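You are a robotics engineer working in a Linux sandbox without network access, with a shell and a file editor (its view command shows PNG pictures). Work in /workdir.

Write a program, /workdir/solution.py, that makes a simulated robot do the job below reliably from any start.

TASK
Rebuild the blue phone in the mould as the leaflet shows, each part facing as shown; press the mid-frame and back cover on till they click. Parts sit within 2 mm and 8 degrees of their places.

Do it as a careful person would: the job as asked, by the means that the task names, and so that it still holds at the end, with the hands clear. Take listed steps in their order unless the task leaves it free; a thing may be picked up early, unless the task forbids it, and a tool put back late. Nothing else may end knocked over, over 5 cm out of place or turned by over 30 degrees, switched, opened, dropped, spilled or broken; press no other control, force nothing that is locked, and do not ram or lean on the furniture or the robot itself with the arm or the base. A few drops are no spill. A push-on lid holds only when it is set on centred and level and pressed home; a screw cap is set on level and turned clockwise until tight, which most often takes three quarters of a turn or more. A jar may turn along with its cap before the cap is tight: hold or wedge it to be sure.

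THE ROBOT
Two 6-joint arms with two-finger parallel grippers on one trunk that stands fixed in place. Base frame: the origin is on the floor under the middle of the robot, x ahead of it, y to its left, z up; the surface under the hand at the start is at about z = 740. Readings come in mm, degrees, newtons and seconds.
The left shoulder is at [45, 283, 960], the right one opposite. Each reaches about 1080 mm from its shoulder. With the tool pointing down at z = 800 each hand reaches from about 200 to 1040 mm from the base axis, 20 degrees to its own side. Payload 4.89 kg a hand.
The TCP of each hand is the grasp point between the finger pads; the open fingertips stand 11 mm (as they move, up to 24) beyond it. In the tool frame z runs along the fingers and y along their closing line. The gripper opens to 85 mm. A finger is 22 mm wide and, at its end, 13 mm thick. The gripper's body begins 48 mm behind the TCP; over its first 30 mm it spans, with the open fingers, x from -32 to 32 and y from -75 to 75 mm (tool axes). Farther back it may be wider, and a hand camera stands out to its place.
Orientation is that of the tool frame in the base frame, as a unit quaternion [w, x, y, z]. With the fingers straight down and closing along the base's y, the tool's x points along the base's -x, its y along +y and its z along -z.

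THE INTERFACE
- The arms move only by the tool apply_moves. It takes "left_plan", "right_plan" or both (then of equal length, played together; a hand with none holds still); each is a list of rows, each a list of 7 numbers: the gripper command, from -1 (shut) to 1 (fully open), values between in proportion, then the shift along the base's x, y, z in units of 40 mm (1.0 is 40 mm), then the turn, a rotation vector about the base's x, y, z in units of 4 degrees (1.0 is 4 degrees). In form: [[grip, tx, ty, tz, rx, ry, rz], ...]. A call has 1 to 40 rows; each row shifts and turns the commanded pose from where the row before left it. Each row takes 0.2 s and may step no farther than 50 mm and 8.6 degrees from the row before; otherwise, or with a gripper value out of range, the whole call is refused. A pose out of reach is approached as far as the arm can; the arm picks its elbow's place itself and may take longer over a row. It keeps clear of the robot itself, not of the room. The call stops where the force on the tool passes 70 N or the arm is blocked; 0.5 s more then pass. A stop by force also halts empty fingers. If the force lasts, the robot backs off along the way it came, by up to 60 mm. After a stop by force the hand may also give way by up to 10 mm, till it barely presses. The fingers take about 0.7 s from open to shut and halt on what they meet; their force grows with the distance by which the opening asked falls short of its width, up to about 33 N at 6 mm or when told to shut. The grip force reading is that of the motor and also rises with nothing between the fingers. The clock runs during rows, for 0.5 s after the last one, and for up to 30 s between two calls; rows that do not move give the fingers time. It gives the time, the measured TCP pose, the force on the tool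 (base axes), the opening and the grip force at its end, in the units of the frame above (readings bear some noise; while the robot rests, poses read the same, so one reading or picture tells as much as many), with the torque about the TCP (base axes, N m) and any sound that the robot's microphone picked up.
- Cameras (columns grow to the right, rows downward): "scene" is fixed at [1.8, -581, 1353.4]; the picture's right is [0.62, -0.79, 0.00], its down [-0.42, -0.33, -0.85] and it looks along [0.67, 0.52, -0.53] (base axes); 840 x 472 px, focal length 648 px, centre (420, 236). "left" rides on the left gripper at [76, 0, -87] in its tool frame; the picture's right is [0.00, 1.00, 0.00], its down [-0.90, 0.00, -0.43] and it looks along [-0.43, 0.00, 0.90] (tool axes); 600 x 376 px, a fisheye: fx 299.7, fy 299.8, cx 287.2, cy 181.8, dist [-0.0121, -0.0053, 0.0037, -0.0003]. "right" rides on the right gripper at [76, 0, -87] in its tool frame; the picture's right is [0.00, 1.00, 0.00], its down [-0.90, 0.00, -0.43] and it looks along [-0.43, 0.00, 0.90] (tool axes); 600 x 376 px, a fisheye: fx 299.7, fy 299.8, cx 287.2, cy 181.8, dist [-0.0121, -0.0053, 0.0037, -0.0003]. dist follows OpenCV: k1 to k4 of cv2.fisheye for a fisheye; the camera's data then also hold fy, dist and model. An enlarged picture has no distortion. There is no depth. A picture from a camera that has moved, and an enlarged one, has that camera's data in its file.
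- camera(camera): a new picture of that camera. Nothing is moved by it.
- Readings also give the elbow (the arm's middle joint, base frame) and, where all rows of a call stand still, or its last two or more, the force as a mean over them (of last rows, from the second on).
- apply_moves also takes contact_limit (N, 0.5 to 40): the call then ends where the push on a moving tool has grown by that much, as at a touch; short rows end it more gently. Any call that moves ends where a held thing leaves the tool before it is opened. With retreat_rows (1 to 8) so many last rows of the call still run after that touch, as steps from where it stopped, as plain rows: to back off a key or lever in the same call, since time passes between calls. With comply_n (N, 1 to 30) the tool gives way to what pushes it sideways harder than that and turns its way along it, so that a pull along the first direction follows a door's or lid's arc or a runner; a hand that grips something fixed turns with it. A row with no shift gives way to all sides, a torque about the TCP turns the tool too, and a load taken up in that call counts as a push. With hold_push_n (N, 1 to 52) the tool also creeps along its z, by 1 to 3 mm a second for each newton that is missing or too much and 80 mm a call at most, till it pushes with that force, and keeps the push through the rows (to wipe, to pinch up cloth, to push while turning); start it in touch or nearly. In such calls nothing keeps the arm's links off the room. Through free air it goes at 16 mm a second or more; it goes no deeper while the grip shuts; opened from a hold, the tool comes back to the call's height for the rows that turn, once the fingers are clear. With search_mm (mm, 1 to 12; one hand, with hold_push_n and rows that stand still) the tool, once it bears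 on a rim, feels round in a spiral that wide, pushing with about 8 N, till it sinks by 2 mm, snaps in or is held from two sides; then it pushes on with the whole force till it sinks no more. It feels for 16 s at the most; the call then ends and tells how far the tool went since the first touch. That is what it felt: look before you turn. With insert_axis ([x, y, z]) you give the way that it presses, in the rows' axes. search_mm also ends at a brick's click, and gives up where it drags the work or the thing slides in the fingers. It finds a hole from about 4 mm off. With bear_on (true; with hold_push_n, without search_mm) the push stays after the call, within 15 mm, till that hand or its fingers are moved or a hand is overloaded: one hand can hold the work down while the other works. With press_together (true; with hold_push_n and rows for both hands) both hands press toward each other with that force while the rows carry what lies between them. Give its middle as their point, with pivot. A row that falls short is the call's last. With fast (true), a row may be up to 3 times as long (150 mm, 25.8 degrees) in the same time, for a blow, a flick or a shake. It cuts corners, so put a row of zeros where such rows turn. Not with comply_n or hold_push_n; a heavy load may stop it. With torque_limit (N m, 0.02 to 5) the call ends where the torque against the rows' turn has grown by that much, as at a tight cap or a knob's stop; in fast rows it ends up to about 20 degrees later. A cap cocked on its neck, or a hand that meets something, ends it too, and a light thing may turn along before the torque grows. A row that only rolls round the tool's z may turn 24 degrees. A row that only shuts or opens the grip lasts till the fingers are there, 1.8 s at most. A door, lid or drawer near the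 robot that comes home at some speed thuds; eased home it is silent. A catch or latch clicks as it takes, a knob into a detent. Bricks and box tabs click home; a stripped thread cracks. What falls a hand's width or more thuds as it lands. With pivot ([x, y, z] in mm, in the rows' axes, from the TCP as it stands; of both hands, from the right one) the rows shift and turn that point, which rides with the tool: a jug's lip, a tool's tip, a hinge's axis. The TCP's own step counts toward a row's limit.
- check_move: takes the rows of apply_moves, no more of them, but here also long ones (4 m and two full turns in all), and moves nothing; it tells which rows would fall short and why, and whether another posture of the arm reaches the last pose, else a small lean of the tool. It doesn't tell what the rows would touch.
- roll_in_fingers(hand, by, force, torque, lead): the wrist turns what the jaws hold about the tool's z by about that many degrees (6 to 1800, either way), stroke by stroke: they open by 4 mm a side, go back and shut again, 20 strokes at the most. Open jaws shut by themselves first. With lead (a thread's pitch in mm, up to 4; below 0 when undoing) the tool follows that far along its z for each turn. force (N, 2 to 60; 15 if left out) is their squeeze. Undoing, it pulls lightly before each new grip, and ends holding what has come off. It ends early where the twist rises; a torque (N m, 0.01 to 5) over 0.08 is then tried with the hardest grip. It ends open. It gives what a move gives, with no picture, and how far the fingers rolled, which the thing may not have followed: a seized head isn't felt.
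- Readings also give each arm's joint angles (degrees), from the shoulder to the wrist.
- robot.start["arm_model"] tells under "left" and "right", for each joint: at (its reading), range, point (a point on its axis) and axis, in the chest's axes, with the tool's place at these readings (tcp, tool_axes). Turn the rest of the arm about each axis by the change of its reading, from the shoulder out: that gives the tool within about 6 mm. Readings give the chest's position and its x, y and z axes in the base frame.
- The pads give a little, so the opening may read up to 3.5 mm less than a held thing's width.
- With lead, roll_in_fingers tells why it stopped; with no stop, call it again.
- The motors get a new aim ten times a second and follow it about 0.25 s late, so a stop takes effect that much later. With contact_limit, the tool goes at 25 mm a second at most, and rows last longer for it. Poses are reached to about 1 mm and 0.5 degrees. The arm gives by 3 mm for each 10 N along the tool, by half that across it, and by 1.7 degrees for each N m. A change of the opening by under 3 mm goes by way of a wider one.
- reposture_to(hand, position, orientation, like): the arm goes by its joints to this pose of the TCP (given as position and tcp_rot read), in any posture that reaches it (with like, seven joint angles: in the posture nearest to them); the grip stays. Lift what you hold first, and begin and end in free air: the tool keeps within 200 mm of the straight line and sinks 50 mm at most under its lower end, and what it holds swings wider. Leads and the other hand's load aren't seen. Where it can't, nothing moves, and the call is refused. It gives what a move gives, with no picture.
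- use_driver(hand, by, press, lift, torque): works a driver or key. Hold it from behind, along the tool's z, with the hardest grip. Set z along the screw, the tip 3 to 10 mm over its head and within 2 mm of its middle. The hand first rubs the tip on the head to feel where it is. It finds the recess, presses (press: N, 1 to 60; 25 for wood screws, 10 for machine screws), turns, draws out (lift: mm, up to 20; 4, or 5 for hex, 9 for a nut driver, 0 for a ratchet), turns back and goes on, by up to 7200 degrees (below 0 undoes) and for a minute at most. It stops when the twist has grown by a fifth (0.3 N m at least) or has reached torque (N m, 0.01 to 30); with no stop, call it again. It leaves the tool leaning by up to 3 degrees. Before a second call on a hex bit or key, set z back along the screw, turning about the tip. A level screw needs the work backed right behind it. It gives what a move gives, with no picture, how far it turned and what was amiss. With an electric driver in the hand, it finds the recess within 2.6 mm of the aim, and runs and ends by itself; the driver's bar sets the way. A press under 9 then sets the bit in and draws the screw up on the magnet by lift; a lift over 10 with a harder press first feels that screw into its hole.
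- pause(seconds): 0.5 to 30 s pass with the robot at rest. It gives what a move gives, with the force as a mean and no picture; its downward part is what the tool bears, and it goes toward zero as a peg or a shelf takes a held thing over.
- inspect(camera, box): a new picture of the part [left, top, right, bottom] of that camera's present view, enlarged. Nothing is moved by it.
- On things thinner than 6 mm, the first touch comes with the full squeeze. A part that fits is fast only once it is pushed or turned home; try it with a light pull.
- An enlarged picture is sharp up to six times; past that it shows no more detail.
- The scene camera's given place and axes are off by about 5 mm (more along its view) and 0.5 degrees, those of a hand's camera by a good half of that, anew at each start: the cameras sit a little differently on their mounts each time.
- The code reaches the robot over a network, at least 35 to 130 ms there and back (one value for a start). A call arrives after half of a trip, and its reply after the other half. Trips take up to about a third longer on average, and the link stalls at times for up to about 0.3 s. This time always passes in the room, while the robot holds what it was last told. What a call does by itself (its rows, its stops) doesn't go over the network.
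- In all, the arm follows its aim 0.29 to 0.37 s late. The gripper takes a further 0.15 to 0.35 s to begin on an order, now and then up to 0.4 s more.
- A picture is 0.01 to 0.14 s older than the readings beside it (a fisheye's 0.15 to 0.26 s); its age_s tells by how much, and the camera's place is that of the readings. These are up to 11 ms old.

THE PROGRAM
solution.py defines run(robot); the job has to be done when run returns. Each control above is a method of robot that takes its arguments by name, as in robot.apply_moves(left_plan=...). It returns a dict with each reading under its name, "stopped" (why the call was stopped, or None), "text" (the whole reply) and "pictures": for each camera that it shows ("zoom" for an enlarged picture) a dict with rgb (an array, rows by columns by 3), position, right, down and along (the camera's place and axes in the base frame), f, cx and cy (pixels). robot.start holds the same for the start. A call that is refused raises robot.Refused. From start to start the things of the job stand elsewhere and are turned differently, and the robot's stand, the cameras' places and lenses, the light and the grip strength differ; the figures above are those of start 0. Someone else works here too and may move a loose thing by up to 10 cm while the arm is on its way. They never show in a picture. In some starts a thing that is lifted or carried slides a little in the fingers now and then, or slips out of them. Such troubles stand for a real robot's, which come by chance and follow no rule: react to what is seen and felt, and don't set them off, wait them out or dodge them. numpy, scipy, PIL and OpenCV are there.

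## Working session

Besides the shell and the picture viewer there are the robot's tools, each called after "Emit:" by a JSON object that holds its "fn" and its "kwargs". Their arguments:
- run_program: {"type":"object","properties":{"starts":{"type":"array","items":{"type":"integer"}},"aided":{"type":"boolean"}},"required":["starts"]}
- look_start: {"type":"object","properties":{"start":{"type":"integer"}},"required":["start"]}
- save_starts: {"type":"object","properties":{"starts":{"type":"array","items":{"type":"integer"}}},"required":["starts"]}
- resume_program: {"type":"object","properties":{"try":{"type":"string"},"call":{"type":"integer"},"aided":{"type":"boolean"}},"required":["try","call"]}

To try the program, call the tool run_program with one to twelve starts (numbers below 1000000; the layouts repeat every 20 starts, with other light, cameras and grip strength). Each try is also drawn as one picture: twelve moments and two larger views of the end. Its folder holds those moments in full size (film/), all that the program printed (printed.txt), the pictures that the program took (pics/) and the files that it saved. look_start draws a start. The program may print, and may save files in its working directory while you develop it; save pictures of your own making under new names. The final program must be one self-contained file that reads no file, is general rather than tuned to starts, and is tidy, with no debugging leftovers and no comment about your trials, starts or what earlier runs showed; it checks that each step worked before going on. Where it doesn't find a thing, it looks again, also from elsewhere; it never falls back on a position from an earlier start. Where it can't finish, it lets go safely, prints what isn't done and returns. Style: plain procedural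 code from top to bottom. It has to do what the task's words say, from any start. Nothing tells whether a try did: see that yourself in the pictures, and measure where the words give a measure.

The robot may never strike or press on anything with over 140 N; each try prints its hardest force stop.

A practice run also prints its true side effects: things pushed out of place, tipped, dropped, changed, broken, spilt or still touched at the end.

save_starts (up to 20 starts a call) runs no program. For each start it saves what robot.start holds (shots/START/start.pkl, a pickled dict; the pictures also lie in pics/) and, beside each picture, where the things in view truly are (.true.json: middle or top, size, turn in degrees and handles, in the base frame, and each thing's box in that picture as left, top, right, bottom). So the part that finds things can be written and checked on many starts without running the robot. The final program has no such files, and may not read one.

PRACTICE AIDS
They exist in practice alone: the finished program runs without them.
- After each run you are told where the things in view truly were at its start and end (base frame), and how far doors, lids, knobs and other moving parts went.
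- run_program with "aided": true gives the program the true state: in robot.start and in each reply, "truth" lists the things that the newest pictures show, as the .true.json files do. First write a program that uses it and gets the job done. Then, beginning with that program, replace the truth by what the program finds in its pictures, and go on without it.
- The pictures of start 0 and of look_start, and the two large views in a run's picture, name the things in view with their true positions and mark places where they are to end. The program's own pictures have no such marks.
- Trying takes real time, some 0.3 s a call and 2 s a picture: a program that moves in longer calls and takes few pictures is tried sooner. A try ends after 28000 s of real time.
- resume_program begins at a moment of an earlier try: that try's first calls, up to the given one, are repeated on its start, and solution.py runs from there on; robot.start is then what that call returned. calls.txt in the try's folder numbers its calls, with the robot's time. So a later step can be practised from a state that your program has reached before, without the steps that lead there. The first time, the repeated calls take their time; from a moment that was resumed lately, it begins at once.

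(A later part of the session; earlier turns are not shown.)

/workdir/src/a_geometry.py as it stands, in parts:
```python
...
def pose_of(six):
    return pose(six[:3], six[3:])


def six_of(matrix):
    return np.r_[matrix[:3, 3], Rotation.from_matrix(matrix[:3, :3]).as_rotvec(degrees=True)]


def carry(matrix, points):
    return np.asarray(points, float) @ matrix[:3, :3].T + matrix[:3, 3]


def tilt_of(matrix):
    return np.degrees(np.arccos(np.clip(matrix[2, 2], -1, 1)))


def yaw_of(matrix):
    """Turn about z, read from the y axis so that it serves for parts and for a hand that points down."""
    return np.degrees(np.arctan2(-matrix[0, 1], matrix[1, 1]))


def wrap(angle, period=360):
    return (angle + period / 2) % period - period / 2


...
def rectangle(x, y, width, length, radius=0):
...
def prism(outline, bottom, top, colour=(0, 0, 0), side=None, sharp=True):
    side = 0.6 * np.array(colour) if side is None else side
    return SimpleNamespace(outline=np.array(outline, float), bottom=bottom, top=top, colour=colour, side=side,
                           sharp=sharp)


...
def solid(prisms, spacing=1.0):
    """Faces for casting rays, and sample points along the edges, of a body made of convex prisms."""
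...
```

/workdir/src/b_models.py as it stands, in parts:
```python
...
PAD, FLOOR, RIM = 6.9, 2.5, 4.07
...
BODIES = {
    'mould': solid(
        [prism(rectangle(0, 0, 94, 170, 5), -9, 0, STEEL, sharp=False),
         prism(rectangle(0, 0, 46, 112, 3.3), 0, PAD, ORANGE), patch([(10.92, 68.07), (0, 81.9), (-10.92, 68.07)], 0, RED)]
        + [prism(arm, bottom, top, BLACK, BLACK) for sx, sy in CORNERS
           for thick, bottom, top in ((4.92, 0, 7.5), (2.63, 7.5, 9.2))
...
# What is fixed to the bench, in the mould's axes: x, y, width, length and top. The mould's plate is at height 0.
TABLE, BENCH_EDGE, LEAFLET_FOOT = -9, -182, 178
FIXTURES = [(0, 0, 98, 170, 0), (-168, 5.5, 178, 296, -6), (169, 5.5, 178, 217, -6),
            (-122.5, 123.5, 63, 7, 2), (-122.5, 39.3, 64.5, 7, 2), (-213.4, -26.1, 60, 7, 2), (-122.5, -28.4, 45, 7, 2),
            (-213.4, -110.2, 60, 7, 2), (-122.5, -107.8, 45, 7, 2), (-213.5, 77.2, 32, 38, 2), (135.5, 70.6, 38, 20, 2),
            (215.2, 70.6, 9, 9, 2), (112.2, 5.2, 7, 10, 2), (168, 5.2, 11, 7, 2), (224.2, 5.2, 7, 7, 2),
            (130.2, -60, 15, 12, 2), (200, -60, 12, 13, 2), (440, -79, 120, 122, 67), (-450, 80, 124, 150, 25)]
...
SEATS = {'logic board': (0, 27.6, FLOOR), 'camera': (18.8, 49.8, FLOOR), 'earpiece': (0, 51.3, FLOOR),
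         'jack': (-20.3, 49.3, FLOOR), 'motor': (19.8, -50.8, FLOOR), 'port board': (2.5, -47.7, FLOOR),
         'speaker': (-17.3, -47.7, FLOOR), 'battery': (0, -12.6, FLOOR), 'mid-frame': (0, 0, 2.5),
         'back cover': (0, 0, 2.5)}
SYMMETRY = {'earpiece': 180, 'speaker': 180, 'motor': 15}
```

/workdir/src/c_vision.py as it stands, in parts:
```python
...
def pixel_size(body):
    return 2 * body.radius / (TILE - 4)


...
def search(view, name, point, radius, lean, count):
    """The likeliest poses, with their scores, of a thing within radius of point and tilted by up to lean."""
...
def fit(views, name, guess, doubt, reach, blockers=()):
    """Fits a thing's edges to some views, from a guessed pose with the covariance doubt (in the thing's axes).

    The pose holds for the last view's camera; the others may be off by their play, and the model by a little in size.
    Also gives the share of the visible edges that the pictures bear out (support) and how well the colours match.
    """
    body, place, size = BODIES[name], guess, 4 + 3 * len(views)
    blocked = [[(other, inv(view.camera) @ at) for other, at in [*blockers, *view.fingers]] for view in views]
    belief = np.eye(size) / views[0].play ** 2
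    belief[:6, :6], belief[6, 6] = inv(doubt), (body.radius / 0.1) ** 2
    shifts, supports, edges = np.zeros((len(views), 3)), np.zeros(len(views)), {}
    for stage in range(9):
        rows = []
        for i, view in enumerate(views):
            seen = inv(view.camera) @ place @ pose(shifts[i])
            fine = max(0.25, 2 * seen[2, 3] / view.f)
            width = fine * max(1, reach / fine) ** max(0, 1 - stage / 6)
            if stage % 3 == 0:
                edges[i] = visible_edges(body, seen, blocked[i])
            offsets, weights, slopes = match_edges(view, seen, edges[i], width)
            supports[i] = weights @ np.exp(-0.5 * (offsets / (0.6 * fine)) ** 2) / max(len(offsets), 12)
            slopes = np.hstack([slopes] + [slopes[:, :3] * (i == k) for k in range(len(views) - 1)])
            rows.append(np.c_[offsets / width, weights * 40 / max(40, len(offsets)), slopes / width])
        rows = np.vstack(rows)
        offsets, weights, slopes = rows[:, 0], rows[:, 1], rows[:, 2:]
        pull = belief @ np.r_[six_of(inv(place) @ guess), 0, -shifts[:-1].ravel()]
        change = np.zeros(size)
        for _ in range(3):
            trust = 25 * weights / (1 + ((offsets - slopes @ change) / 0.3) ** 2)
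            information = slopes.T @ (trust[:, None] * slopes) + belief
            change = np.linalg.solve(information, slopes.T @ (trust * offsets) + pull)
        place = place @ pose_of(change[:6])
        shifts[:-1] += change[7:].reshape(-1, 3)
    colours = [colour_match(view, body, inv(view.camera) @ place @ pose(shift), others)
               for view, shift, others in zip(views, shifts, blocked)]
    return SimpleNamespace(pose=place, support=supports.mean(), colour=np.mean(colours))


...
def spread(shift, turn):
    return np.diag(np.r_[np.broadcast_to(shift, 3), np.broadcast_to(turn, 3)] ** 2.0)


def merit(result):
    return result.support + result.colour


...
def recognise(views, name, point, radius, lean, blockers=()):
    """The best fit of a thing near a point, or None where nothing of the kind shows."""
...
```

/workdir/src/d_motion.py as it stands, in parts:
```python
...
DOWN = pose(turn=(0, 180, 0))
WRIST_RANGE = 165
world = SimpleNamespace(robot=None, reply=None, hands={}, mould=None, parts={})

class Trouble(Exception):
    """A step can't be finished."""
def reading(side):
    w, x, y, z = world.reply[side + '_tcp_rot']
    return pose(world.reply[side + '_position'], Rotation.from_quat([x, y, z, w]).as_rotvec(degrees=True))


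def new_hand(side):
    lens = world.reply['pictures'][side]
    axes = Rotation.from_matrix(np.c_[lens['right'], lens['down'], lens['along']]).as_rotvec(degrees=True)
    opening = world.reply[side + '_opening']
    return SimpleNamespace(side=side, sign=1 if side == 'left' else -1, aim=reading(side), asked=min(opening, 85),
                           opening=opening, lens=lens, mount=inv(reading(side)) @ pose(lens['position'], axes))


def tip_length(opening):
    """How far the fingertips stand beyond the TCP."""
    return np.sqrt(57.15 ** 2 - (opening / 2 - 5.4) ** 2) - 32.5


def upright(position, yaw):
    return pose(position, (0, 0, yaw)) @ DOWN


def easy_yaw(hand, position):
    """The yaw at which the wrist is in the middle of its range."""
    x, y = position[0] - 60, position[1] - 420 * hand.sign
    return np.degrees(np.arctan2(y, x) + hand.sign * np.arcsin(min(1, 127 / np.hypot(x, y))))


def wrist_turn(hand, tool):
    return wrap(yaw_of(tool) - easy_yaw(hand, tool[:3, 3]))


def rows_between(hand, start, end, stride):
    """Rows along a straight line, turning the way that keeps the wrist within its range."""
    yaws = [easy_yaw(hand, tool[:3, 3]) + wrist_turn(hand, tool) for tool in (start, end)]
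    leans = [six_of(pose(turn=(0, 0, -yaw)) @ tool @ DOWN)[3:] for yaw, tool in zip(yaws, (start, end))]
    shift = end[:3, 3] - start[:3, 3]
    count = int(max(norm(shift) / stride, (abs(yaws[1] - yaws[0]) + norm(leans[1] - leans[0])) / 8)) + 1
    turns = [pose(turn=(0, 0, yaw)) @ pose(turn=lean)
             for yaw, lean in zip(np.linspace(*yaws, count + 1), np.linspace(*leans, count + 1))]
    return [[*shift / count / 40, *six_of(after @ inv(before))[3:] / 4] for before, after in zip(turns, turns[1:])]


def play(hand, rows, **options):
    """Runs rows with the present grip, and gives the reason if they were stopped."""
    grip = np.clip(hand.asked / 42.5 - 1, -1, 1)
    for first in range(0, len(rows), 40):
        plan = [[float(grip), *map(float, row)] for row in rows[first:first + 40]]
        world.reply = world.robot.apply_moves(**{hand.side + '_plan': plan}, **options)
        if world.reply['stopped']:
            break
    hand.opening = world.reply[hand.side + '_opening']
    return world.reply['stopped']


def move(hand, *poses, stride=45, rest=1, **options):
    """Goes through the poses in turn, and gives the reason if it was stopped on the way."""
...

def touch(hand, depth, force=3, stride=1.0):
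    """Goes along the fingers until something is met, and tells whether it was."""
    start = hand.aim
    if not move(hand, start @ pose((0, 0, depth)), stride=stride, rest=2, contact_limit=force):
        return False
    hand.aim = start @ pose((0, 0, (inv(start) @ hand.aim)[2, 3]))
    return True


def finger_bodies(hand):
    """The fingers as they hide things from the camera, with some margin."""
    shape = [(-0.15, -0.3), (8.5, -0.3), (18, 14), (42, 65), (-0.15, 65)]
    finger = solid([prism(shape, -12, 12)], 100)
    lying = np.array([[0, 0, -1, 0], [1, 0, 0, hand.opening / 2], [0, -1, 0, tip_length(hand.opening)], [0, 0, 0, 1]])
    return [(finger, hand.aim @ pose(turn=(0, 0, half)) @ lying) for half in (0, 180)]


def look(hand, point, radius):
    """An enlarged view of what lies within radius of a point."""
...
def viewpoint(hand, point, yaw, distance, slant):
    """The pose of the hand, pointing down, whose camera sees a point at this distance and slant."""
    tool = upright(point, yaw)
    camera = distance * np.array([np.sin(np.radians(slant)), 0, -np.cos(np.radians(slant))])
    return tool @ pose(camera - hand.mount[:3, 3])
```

```bash
cd /workdir && python - <<'E'
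def sub(f,a,b):
    s=open(f).read(); assert s.count(a)==1,(f,a,s.count(a)); open(f,'w').write(s.replace(a,b))
f='src/c_vision.py'
sub(f,"(body.radius / 0.1) ** 2","(body.radius / 0.04) ** 2")
sub(f,"shifts, supports, edges = np.zeros((len(views), 3)), np.zeros(len(views)), {}","shifts, supports, edges, swell = np.zeros((len(views), 3)), np.zeros(len(views)), {}, 0")
sub(f,"""            supports[i] = weights @ np.exp(-0.5 * (offsets / (0.6 * fine)) ** 2) / max(len(offsets), 12)
""","""            misses = (offsets - swell * slopes[:, 6]) / (0.6 * fine)
            supports[i] = weights @ np.exp(-0.5 * misses ** 2) / max(len(offsets), 12)
""")
sub(f,"        place = place @ pose_of(change[:6])\n","        place, swell = place @ pose_of(change[:6]), change[6]\n")
s=open('src/d_motion.py').read()
s=s.replace("world = SimpleNamespace(robot=None, reply=None, hands={}, mould=None, parts={})","world = SimpleNamespace()")
s=s.replace("""    count = int(max(norm(shift) / stride, (abs(yaws[1] - yaws[0]) + norm(leans[1] - leans[0])) / 8)) + 1
""","""    count = int(max(norm(shift) / stride, (abs(yaws[1] - yaws[0]) + norm(leans[1] - leans[0])) / 8) + 0.999)
""")
s=s.replace("""        if world.reply['stopped']:
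            break
""","""        world.clicked |= any(word in str(world.reply.get('heard')) for word in ('snap', 'click'))
        if world.reply['stopped']:
            break
""")
a=s.index('def touch('); b=s.index('def finger_bodies')
s=s[:a]+'''def touch(hand, goal, stride=1.0):
    """Goes gently toward a pose until something is met, and gives the distance by which it fell short."""
    way = goal[:3, 3] - hand.aim[:3, 3]
    way /= norm(way)
    if not move(hand, goal, stride=stride, rest=2, contact_limit=3):
        return 0
    short = max(0.01, (goal[:3, 3] - hand.aim[:3, 3]) @ way)
    hand.aim = pose(-short * way) @ goal
    return short


def back_off(hand, distance):
    return move(hand, hand.aim @ pose((0, 0, -distance)), stride=10)


def raised(place, rise):
    return pose((0, 0, rise)) @ place


def travel(hand, goal, height):
    """Goes up to a height over the mould's plate, across and down, turning only well away from the leaflet."""
    above = [raised(tool, max(0, world.mould[2, 3] + height - tool[2, 3])) for tool in (hand.aim, goal)]
    aside = [pose(-max(0, on_bench(tool[:3, 3])[1] - 110) * world.mould[:3, 1]) @ tool for tool in above]
    return move(hand, above[0], *aside, above[1], goal, rest=2)


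def on_bench(points):
    """Points of the base frame in the mould's axes."""
    return carry(inv(world.mould), points)


def rest_pose(hand):
    return upright((450, 600 * hand.sign, 1050), 0)


def hand_for(point):
    """The hand to work at a point. Where that isn't the hand at work, that one is put out of the way."""
    if point[1] * world.hand.sign < -110:
        travel(world.hand, rest_pose(world.hand), CLEAR_HEIGHT)
        world.hand, world.idle = world.idle, world.hand
    return world.hand


'''+s[b:]
s=s.replace("WRIST_RANGE = 165\n","WRIST_RANGE, CLEAR_HEIGHT, CARRY_HEIGHT = 165, 105, 28\n")
s=s.rstrip('\n')+'''


def view_from(hand, point, radius, yaw, distance, slant):
    hand.asked = 85
    travel(hand, viewpoint(hand, point, yaw, distance, slant), CLEAR_HEIGHT)
    return look(hand, point, radius)


def close_views(point, radius):
    """Two views of a point from well apart."""
    hand = hand_for(point)
    turns = (60, -60) if wrist_turn(hand, hand.aim) > 0 else (-60, 60)
    return [view_from(hand, point, radius, easy_yaw(hand, point) + turn, 205 + radius / 2, 25) for turn in turns]


'''
open('src/d_motion.py','w').write(s)
E
cat > src/e_plan.py <<'E'
# ---------------------------------------------------------------- planning
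# Heights are mapped in the mould's axes. A grasp is the pose of the point between the fingertips.

MAP_CORNER, MAP_SHAPE, CELLS = np.array([-560, -340]), (1400, 2240), 2
GAP = 2.5


def is_small(name):
    return BODIES[name].radius < 15


def is_large(name):
    return BODIES[name].radius > 50


def centre_of(name):
    return carry(world.parts[name], BODIES[name].middle)


def others(name, among=None):
    return {other: world.parts[other] for other in (world.parts if among is None else among) if other != name}


def seat_of(name):
    """Where a part belongs."""
    if name == 'screen frame':
        return raised(world.mould, PAD)
    return world.parts['screen frame'] @ pose(SEATS[name])


def nearest_seat(name, place):
    """The seat, turned as far toward a pose as the part's symmetry allows."""
    turn = yaw_of(inv(seat_of(name)) @ place)
    return seat_of(name) @ pose(turn=(0, 0, turn - wrap(turn, SYMMETRY.get(name, 360))))


def cells_of(points):
    return np.clip(np.rint((points[..., :2] - MAP_CORNER) * CELLS), 0, np.array(MAP_SHAPE[::-1]) - 1).astype(np.int32)


def paint(heights, piece, place):
    corners = carry(place, [(*corner, z) for corner in piece.outline for z in (piece.bottom, piece.top)])
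    cells = cells_of(corners)
    low, high = cells.min(0), cells.max(0) + 1
    inside = cv2.fillConvexPoly(np.zeros((high - low)[::-1], np.uint8), cv2.convexHull(cells - low), 1) > 0
    top = np.full(inside.shape, corners[:, 2].max())
    if abs(place[2, 2]) > 0.5:
        origin = carry(place, (0, 0, piece.top if place[2, 2] > 0 else piece.bottom))
        spots = np.dstack(np.meshgrid(*map(np.arange, low, high))) / CELLS + MAP_CORNER
        top = np.minimum(top, origin[2] - (spots - origin[:2]) @ place[:2, 2] / place[2, 2])
    window = heights[low[1]:high[1], low[0]:high[0]]
    window[inside] = np.maximum(window, top)[inside]


def height_map(parts):
    heights = np.full(MAP_SHAPE, TABLE, np.float32)
    heights[:(BENCH_EDGE - MAP_CORNER[1]) * CELLS] = -100
    for piece in [prism(rectangle(*fixture[:4]), TABLE, fixture[4]) for fixture in FIXTURES] + BODIES['mould'].prisms:
        paint(heights, piece, np.eye(4))
    for name, place in parts.items():
        for piece in BODIES[name].prisms:
            paint(heights, piece, inv(world.mould) @ place)
    return heights


def widened(heights, margin):
    return cv2.dilate(heights, np.ones((int(2 * margin * CELLS) + 1,) * 2, np.uint8))


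def clearance(heights, points):
    """How high points of the base frame are above the map."""
    local = on_bench(points)
    cells = cells_of(local)
    return local[..., 2] - heights[cells[..., 1], cells[..., 0]]


def hand_points(width):
    """Points under the fingers, as they go between this width and GAP more a side, and under the rest of the hand."""
    outward = np.linspace(0, GAP + 13, 9)
    fingers = [(x, side * (width / 2 + y), -max(0, y - GAP - 7) / 4)
               for x in np.linspace(-11, 11, 11) for y in outward for side in (-1, 1)]
    links = [(x, side * (width / 2 + 32), -40) for x in (-20, 20) for side in (-1, 1)]
    body = [(x, y, -54) for x in (-32, 0, 32) for y in (-75, -40, 0, 40, 75)]
    camera = [(x, y, -75) for x in (60, 105) for y in (-28, 28)]
    return np.array(fingers + links + body + camera)


def leaflet_overlap(points, part):
    """How far points reach to where the leaflet may lean; it can't stand before the part."""
    local = on_bench(points)
    foot = max(LEAFLET_FOOT, on_bench(part)[1] + 10)
    return max(0, (local[:, 1] - foot - 0.7 * (local[:, 2] - TABLE)).max())


def hull_points(name):
    """Points along the edges of the shape that the fingers meet."""
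    body = BODIES[name]
    outline = body.prisms[0].outline if name == 'motor' else rectangle(0, 0, *body.size[:2], 0.3)
    return solid([prism(outline, 0, min(body.size[2], max(4.0, body.prisms[0].top)))], 1).points


def grasp_frames(name, pitches):
    """Axes for a hand that closes across the part, pitched by these angles from the part's own z."""
    centre = world.parts[name] @ pose(BODIES[name].middle)
    frames = [(pitch, centre @ pose(turn=(0, 0, yaw)) @ DOWN @ pose(turn=(0, pitch, 0)))
              for yaw in range(0, 360, 15 if name == 'motor' else 90) for pitch in pitches]
    return [(pitch, frame) for pitch, frame in frames if tilt_of(frame @ DOWN) < 56]


def grasps(name, pitches):
    """Grasps in each of those frames, slid along the pads and as deep as there is room and need."""
    points, heights = carry(world.parts[name], hull_points(name)), height_map(others(name))
    tight, roomy = widened(heights, 1), widened(heights, 2.5)
    rises = GRIP_HEIGHTS.get(name, 0) + np.arange(0, 10, 0.5)
    found = []
    for pitch, frame in grasp_frames(name, pitches):
        local = carry(inv(frame), points)
        longest = abs(local[:, 0]).max() + 7
        for slide in np.linspace(-longest, longest, 2 * int(longest / (1.5 if is_small(name) else 3)) + 1):
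            under, near = (local[abs(local[:, 0] - slide) < half] for half in (10, 12.5))
            if len(under) < 6 or np.ptp(near[:, 1]) > 76:
                continue
            width = np.ptp(near[:, 1])
            sides = [under[abs(under[:, 1] - end) < 0.6] for end in (under[:, 1].min(), under[:, 1].max())]
            deepest = frame @ pose((slide, near[:, 1].min() + width / 2, under[:, 2].max()))
            swept = carry(deepest, hand_points(width)) - rises[:, None, None] * deepest[:3, 2]
            free = clearance(tight, swept).min(1) > -0.4
            if not free[-1]:
                continue
            step = len(free) - np.argmin(np.r_[free[::-1], False])
            bite = under[:, 2].max() - max(0, rises[step]) - max(side[:, 2].min() for side in sides)
            if bite > 0.9 and width - np.ptp(under[:, 1]) < 0.5:
                found.append(SimpleNamespace(
                    pose=deepest @ pose((0, 0, -rises[step])), width=width, pitch=pitch, slide=slide, rise=rises[step],
                    bite=bite, length=min(np.ptp(side[:, 0]) for side in sides),
                    cramp=np.clip(-0.4 - clearance(roomy, swept[step]).min(), 0, 2),
                    leaflet=leaflet_overlap(swept[step], frame[:3, 3])))
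    return found


def lies_flat(name):
    """Whether a part lies face up with its whole underside on one level."""
    underside = carry(world.parts[name], hull_points(name) * [1, 1, 0])
    return tilt_of(world.parts[name]) < 1e-3 and abs(clearance(height_map(others(name)), underside)).min() < 0.1


def release_height(name, fingers, heights):
    """How high over its seat a part is let go, so that neither it nor these points of the fingers touch anything."""
    return max(REST_HEIGHTS.get(name, RIM - FLOOR), -clearance(heights, fingers).min()) + 0.7


def greatest_lean(pitch):
    """How far the hand can lean near the bench, which is less where that brings its camera down."""
    return 55 if pitch < 0 else 28


def choose_grasp(hand, name, to_seat):
    """The best grasp. Its seat is where the part can go straight away, or None if it has to be laid down first."""
    place = world.parts[name]
    flat, in_phone = lies_flat(name), widened(height_map(others(name, world.placed)), 1)
    options = grasps(name, [0]) or grasps(name, range(-165, 180, 15))
    options = [grasp for grasp in options if abs(wrist_turn(hand, grasp.pose)) < WRIST_RANGE]
    for grasp in options:
        grasp.gauged = flat and is_small(name) and grasp.pitch == 0 and grasp.rise <= 0
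        grasp.seat, onward = None, 12 if to_seat else 0
        if to_seat and grasp.pitch == 0 and (grasp.gauged or not is_small(name)):
            for turn in range(0, 360, SYMMETRY.get(name, 360)):
                seat = seat_of(name) @ pose(turn=(0, 0, turn))
                end = seat @ inv(place) @ grasp.pose
                drop = release_height(name, carry(end, hand_points(grasp.width)), in_phone)
                twist = abs(wrist_turn(hand, end))
                if twist < WRIST_RANGE and drop + twist / 150 < onward:
                    grasp.seat, onward = seat, drop + twist / 150
        tried = sum(np.exp(-norm(six_of(inv(grasp.pose) @ failed) / [4, 4, 4, 20, 20, 20])) for failed in world.failed)
        grasp.cost = (onward + 3 * max(0, 3.4 - grasp.bite) + 0.3 * max(0, 9 - grasp.length) * (name != 'motor')
                      + 0.1 * abs(grasp.slide) + grasp.cramp + 0.2 * grasp.leaflet + 6 * tried
                      + abs(wrist_turn(hand, grasp.pose)) / 150 + tilt_of(grasp.pose @ DOWN) / 20
                      + max(0, abs(grasp.pitch) - greatest_lean(grasp.pitch)) / 8)
    return min(options, key=lambda grasp: grasp.cost, default=None)


def free_spot(name, turn):
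    """A pose for a part, turned by a multiple of 90 from the mould, on a clear flat piece of the bench nearby."""
    heights = height_map(others(name))
    room = BODIES[name].size[:2] + ((40, 12) if is_large(name) else 50)
    kernel = np.ones(np.int32(CELLS * (room if turn % 180 else room[::-1])), np.uint8)
    spots = np.mgrid[-280:281:5, -150:121:5].reshape(2, -1).T
    columns, rows = cells_of(spots).T
    highest, lowest = cv2.dilate(heights, kernel)[rows, columns], cv2.erode(heights, kernel)[rows, columns]
    best = np.argmin(100 * (highest - lowest) + norm(spots - 0.7 * on_bench(centre_of(name))[:2], axis=1))
    return world.mould @ pose((*spots[best], highest[best]), (0, 0, turn))


E
cat > src/f_find.py <<'E'
# ---------------------------------------------------------------- finding things

TILES = [(x, y, TABLE + 4) for x, rows in zip((-285, -95, 95, 285), (1, -1, 1, -1)) for y in (-90, 95)[::rows]]
LEAST_MERIT = {'back cover': 0.75, 'motor': 0.85, 'mould': 0.9}


def convincing(name, found):
    return found is not None and found.support > 0.45 and merit(found) > LEAST_MERIT.get(name, 1.15)


def blockers(name, held=()):
    """The bodies at the mould that may hide a thing."""
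    places = {'mould': world.mould, **others(name, world.placed), **dict(held)}
    return [(BODIES[other], place) for other, place in places.items() if other != name]


def find_mould(hand):
    for x, y in [(540, 0), (540, 250), (400, -100), (680, -100), (400, 150)]:
        point = np.array([x, y, BENCH_HEIGHT - TABLE])
        move(hand, viewpoint(hand, point, 0, 430, 16), rest=2)
        found = recognise([look(hand, point, 270)], 'mould', point, 190, 15)
        if convincing('mould', found):
            return pose((*found.pose[:2, 3], point[2]), (0, 0, yaw_of(found.pose)))
    raise Trouble('the mould was not found')


def calibrate(hand):
    """Corrects the camera's mount, and the mould's pose, by views with the wrist turned four ways."""
    centre, sights = world.mould[:3, 3], []
    for turn in (-135, -45, 45, 135):
        view = view_from(hand, centre, 100, easy_yaw(hand, centre) + turn, 250, 13)
        found = recognise([view], 'mould', centre, 25, 15)
        if convincing('mould', found):
            sights.append((view.camera, inv(view.camera) @ found.pose))
    if len(sights) < 3:
        raise Trouble('the mould could not be seen well enough')

    def misfit(x):
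        mould = pose((*x[6:8], centre[2]), (0, 0, x[8]))
        errors = [six_of(inv(mould) @ camera @ pose_of(x[:6]) @ seen) * [1, 1, 1, 4, 4, 4] for camera, seen in sights]
        return np.r_[np.ravel(errors), x[:6] * [0.1, 0.1, 0.1, 1.5, 1.5, 1.5]]

    x = least_squares(misfit, np.r_[np.zeros(6), centre[:2], yaw_of(world.mould)], loss='soft_l1').x
    hand.mount = hand.mount @ pose_of(x[:6])
    world.mould = pose((*x[6:8], centre[2]), (0, 0, x[8]))


def gauge_fingertips(hand):
    """Touches the bare pad and looks at the mould, to learn where the fingertips end in the camera's picture."""
    hand.asked, errors = 12, []
    yaw = easy_yaw(hand, world.mould[:3, 3])
    tool = upright(carry(world.mould, (0, 0, PAD + tip_length(12))), yaw + wrap(yaw_of(world.mould) - yaw, 90))
    travel(hand, raised(tool, 8), CLEAR_HEIGHT)
    for _ in range(3):
        if touch(hand, raised(tool, -5)):
            found = fit([look(hand, world.mould[:3, 3], 85)], 'mould', world.mould, spread(3, 0.3), 4)
            if found.support > 0.5:
                errors.append(carry(inv(hand.aim) @ found.pose, (0, 0, PAD))[2] - tip_length(hand.opening))
        back_off(hand, 5)
    if not errors:
        raise Trouble('the fingertips could not be gauged on the mould')
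    hand.mount = raised(hand.mount, -np.mean(errors))
    hand.gauged = True


def wide_views(points, turn):
    views = []
    for point in points:
        hand = hand_for(point)
        yaw = turn + wrap(yaw_of(world.mould), 90)
        views.append((point, view_from(hand, point, 155, yaw, 400, 16)))
    return views


def sightings(name, views, lean):
    """Where a part may lie, going by wide views, the likeliest point first."""
    body, taken = BODIES[name], height_map(others(name)) - height_map({})
    guesses, points = [], []
    for point, view in views:
        for score, guess in search(view, name, point, 105, lean, 4):
            x, y, _ = spot = on_bench(carry(guess, body.middle))
            if abs(x) < 400 and BENCH_EDGE < y < LEAFLET_FOOT + 25:
                guesses.append((score - 0.2 * (taken[tuple(cells_of(spot)[::-1])] > 0), guess, view))
    guesses.sort(key=lambda guess: -guess[0])
    fits = [(score, fit([view], name, guess, spread(5, 12), 1.3 * pixel_size(body)))
            for score, guess, view in guesses[:6]]
    for _, found in sorted(fits, key=lambda pair: -2 * pair[0] - merit(pair[1])):
        point = carry(found.pose, body.middle)
        if all(norm(point - other) > 12 for other in points):
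            points.append(point)
    return points[:3]


def places_to_look(name, survey):
    """Yields points where a part may lie, looking ever more widely."""
    if name in world.parts:
        last = centre_of(name)
        yield last
        yield from sightings(name, wide_views([last], 0), 180)
    if survey:
        yield from sightings(name, survey, 40)
        yield from sightings(name, survey, 180)
    for turn in (0, 90, -90):
        yield from sightings(name, wide_views(carry(world.mould, TILES), turn), 180)


def settled(views, name, found):
    """A part's pose, laid exactly flat if it lies face up over level ground."""
    body, heights = BODIES[name], height_map(others(name))
    underside = carry(found.pose, hull_points(name) * [1, 1, 0])
    ground = underside[:, 2] - clearance(heights, underside)
    level = np.mean(ground > ground.max() - 0.1) > 0.9
    if not level or tilt_of(found.pose) > 150 / body.radius or abs(found.pose[2, 3] - ground.max()) > 5:
        return found.pose
    flat = pose((*found.pose[:2, 3], ground.max()), (0, 0, yaw_of(found.pose)))
    flat = fit(views, name, flat, spread((2, 2, 1), (0.1, 0.1, 3)), 1.5, blockers(name)).pose
    return pose((*flat[:2, 3], ground.max()), (0, 0, yaw_of(flat)))


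def find(name, survey=()):
    """Measures how a part lies."""
    for point in places_to_look(name, survey):
        views = close_views(point, 1.1 * BODIES[name].radius + 22)
        found = recognise(views, name, point, 22, 60, blockers(name))
        if found is None or merit(found) < 1.4:
            found = max(filter(None, [found, recognise(views, name, point, 22, 180, blockers(name))]),
                        key=merit, default=None)
        if convincing(name, found):
            world.parts[name] = settled(views, name, found)
            return
    raise Trouble(f'the {name} was not found')


E
python - <<'E'
def sub(f,a,b):
    s=open(f).read(); assert s.count(a)==1,(f,a,s.count(a)); open(f,'w').write(s.replace(a,b))
f='/workdir/src/b_models.py'
sub(f,"TABLE, BENCH_EDGE, LEAFLET_FOOT = -9, -182, 178","BENCH_HEIGHT, TABLE, BENCH_EDGE, LEAFLET_FOOT = 740, -9, -182, 178")
s=open(f).read().rstrip('\n')+'''

# How far over its underside the fingertips best hold a part, and how far over its seat it may first come to rest.
GRIP_HEIGHTS = {'logic board': -1, 'port board': -1, 'battery': 0.5, 'mid-frame': 1.2, 'back cover': 2.2}
REST_HEIGHTS = {'screen frame': 0.6, 'mid-frame': 3, 'back cover': 3}


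'''
open(f,'w').write(s)
sub('/workdir/src/d_motion.py',"opening=opening, lens=lens, mount=inv(reading(side)) @ pose(lens['position'], axes))","opening=opening, lens=lens, mount=inv(reading(side)) @ pose(lens['position'], axes),\n                           gauged=False)")
E
grep -n "NAMES\|true.json" m9.py | head; ls shots/0 shots/0/pics; sed -n 1,40p lib0.py | head -60
```

```text
shots/0:
pics
start.pkl

shots/0/pics:
000_left.json
000_left.png
000_left.true.json
000_right.json
000_right.png
000_right.true.json
000_scene.json
000_scene.png
000_scene.true.json
import numpy as np, cv2, pickle, json
from scipy.spatial.transform import Rotation as Rot
def quatR(q): return Rot.from_quat([q[1],q[2],q[3],q[0]]).as_matrix()
def Rz(a): return Rot.from_euler('z',a,degrees=True).as_matrix()
DOWN=np.diag([-1.,1,-1])
class S: pass
def init(robot):
    S.robot=robot; S.r=robot.start; S.grip={'left':1,'right':1}; S.cmd={h:pose(h) for h in ('left','right')}
def pose(h): return np.array(S.r[h+'_position']),quatR(S.r[h+'_tcp_rot'])
def move(h,p,R=None,grip=None,step=45,**kw):
    p0,R0=S.cmd[h]
    if R is None: R=R0
    if grip is not None: S.grip[h]=grip
    d=np.array(p,float)-p0; rv=Rot.from_matrix(R@R0.T).as_rotvec(degrees=True)
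    n=int(max(1,np.ceil(np.linalg.norm(d)/step),np.ceil(np.linalg.norm(rv)/8)))
    rows=[[S.grip[h],*(d/n/40),*(rv/n/4)]]*n
    for i in range(0,n,40):
        S.r=S.robot.apply_moves(**{h+'_plan':[list(map(float,r)) for r in rows[i:i+40]]},**kw)
    S.cmd[h]=(np.array(p,float),R)
    if S.r['stopped']: S.cmd[h]=pose(h)
    return S.r
def proj(c,P):
    d=np.atleast_2d(P)-c['position']; x=d@c['right']; y=d@c['down']; z=d@c['along']
    if c.get('model')=='fisheye':
        r=np.hypot(x,y); t=np.arctan2(r,z); k=c['dist']
        td=t*(1+k[0]*t**2+k[1]*t**4+k[2]*t**6+k[3]*t**8); s=td/np.maximum(r,1e-9)
        return np.c_[c['cx']+c['f']*x*s,c['cy']+c['fy']*y*s]
    return np.c_[c['cx']+c['f']*x/z,c['cy']+c.get('fy',c['f'])*y/z]
def save(name,o): pickle.dump(o,open(name+'.pkl','wb'))
CAM_P=np.array([76,0,-87.]); 
_a=np.array([-0.4315,0,0.9021]); _a/=np.linalg.norm(_a); _r=np.array([0,1.,0])
CAM_R=np.c_[_r,np.cross(_a,_r),_a]
def campose(h):
    p,R=pose(h); c=dict(S.robot.start['pictures'][h]); Rc=R@CAM_R
    c.update(position=p+R@CAM_P,right=Rc[:,0],down=Rc[:,1],along=Rc[:,2]); return c
def Ry(a): return Rot.from_euler('y',a,degrees=True).as_matrix()
def Rx(a): return Rot.from_euler('x',a,degrees=True).as_matrix()
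LOG=[]
def shot(h,P,half,tag):
    u,v=proj(campose(h),np.array(P,float))[0]
```

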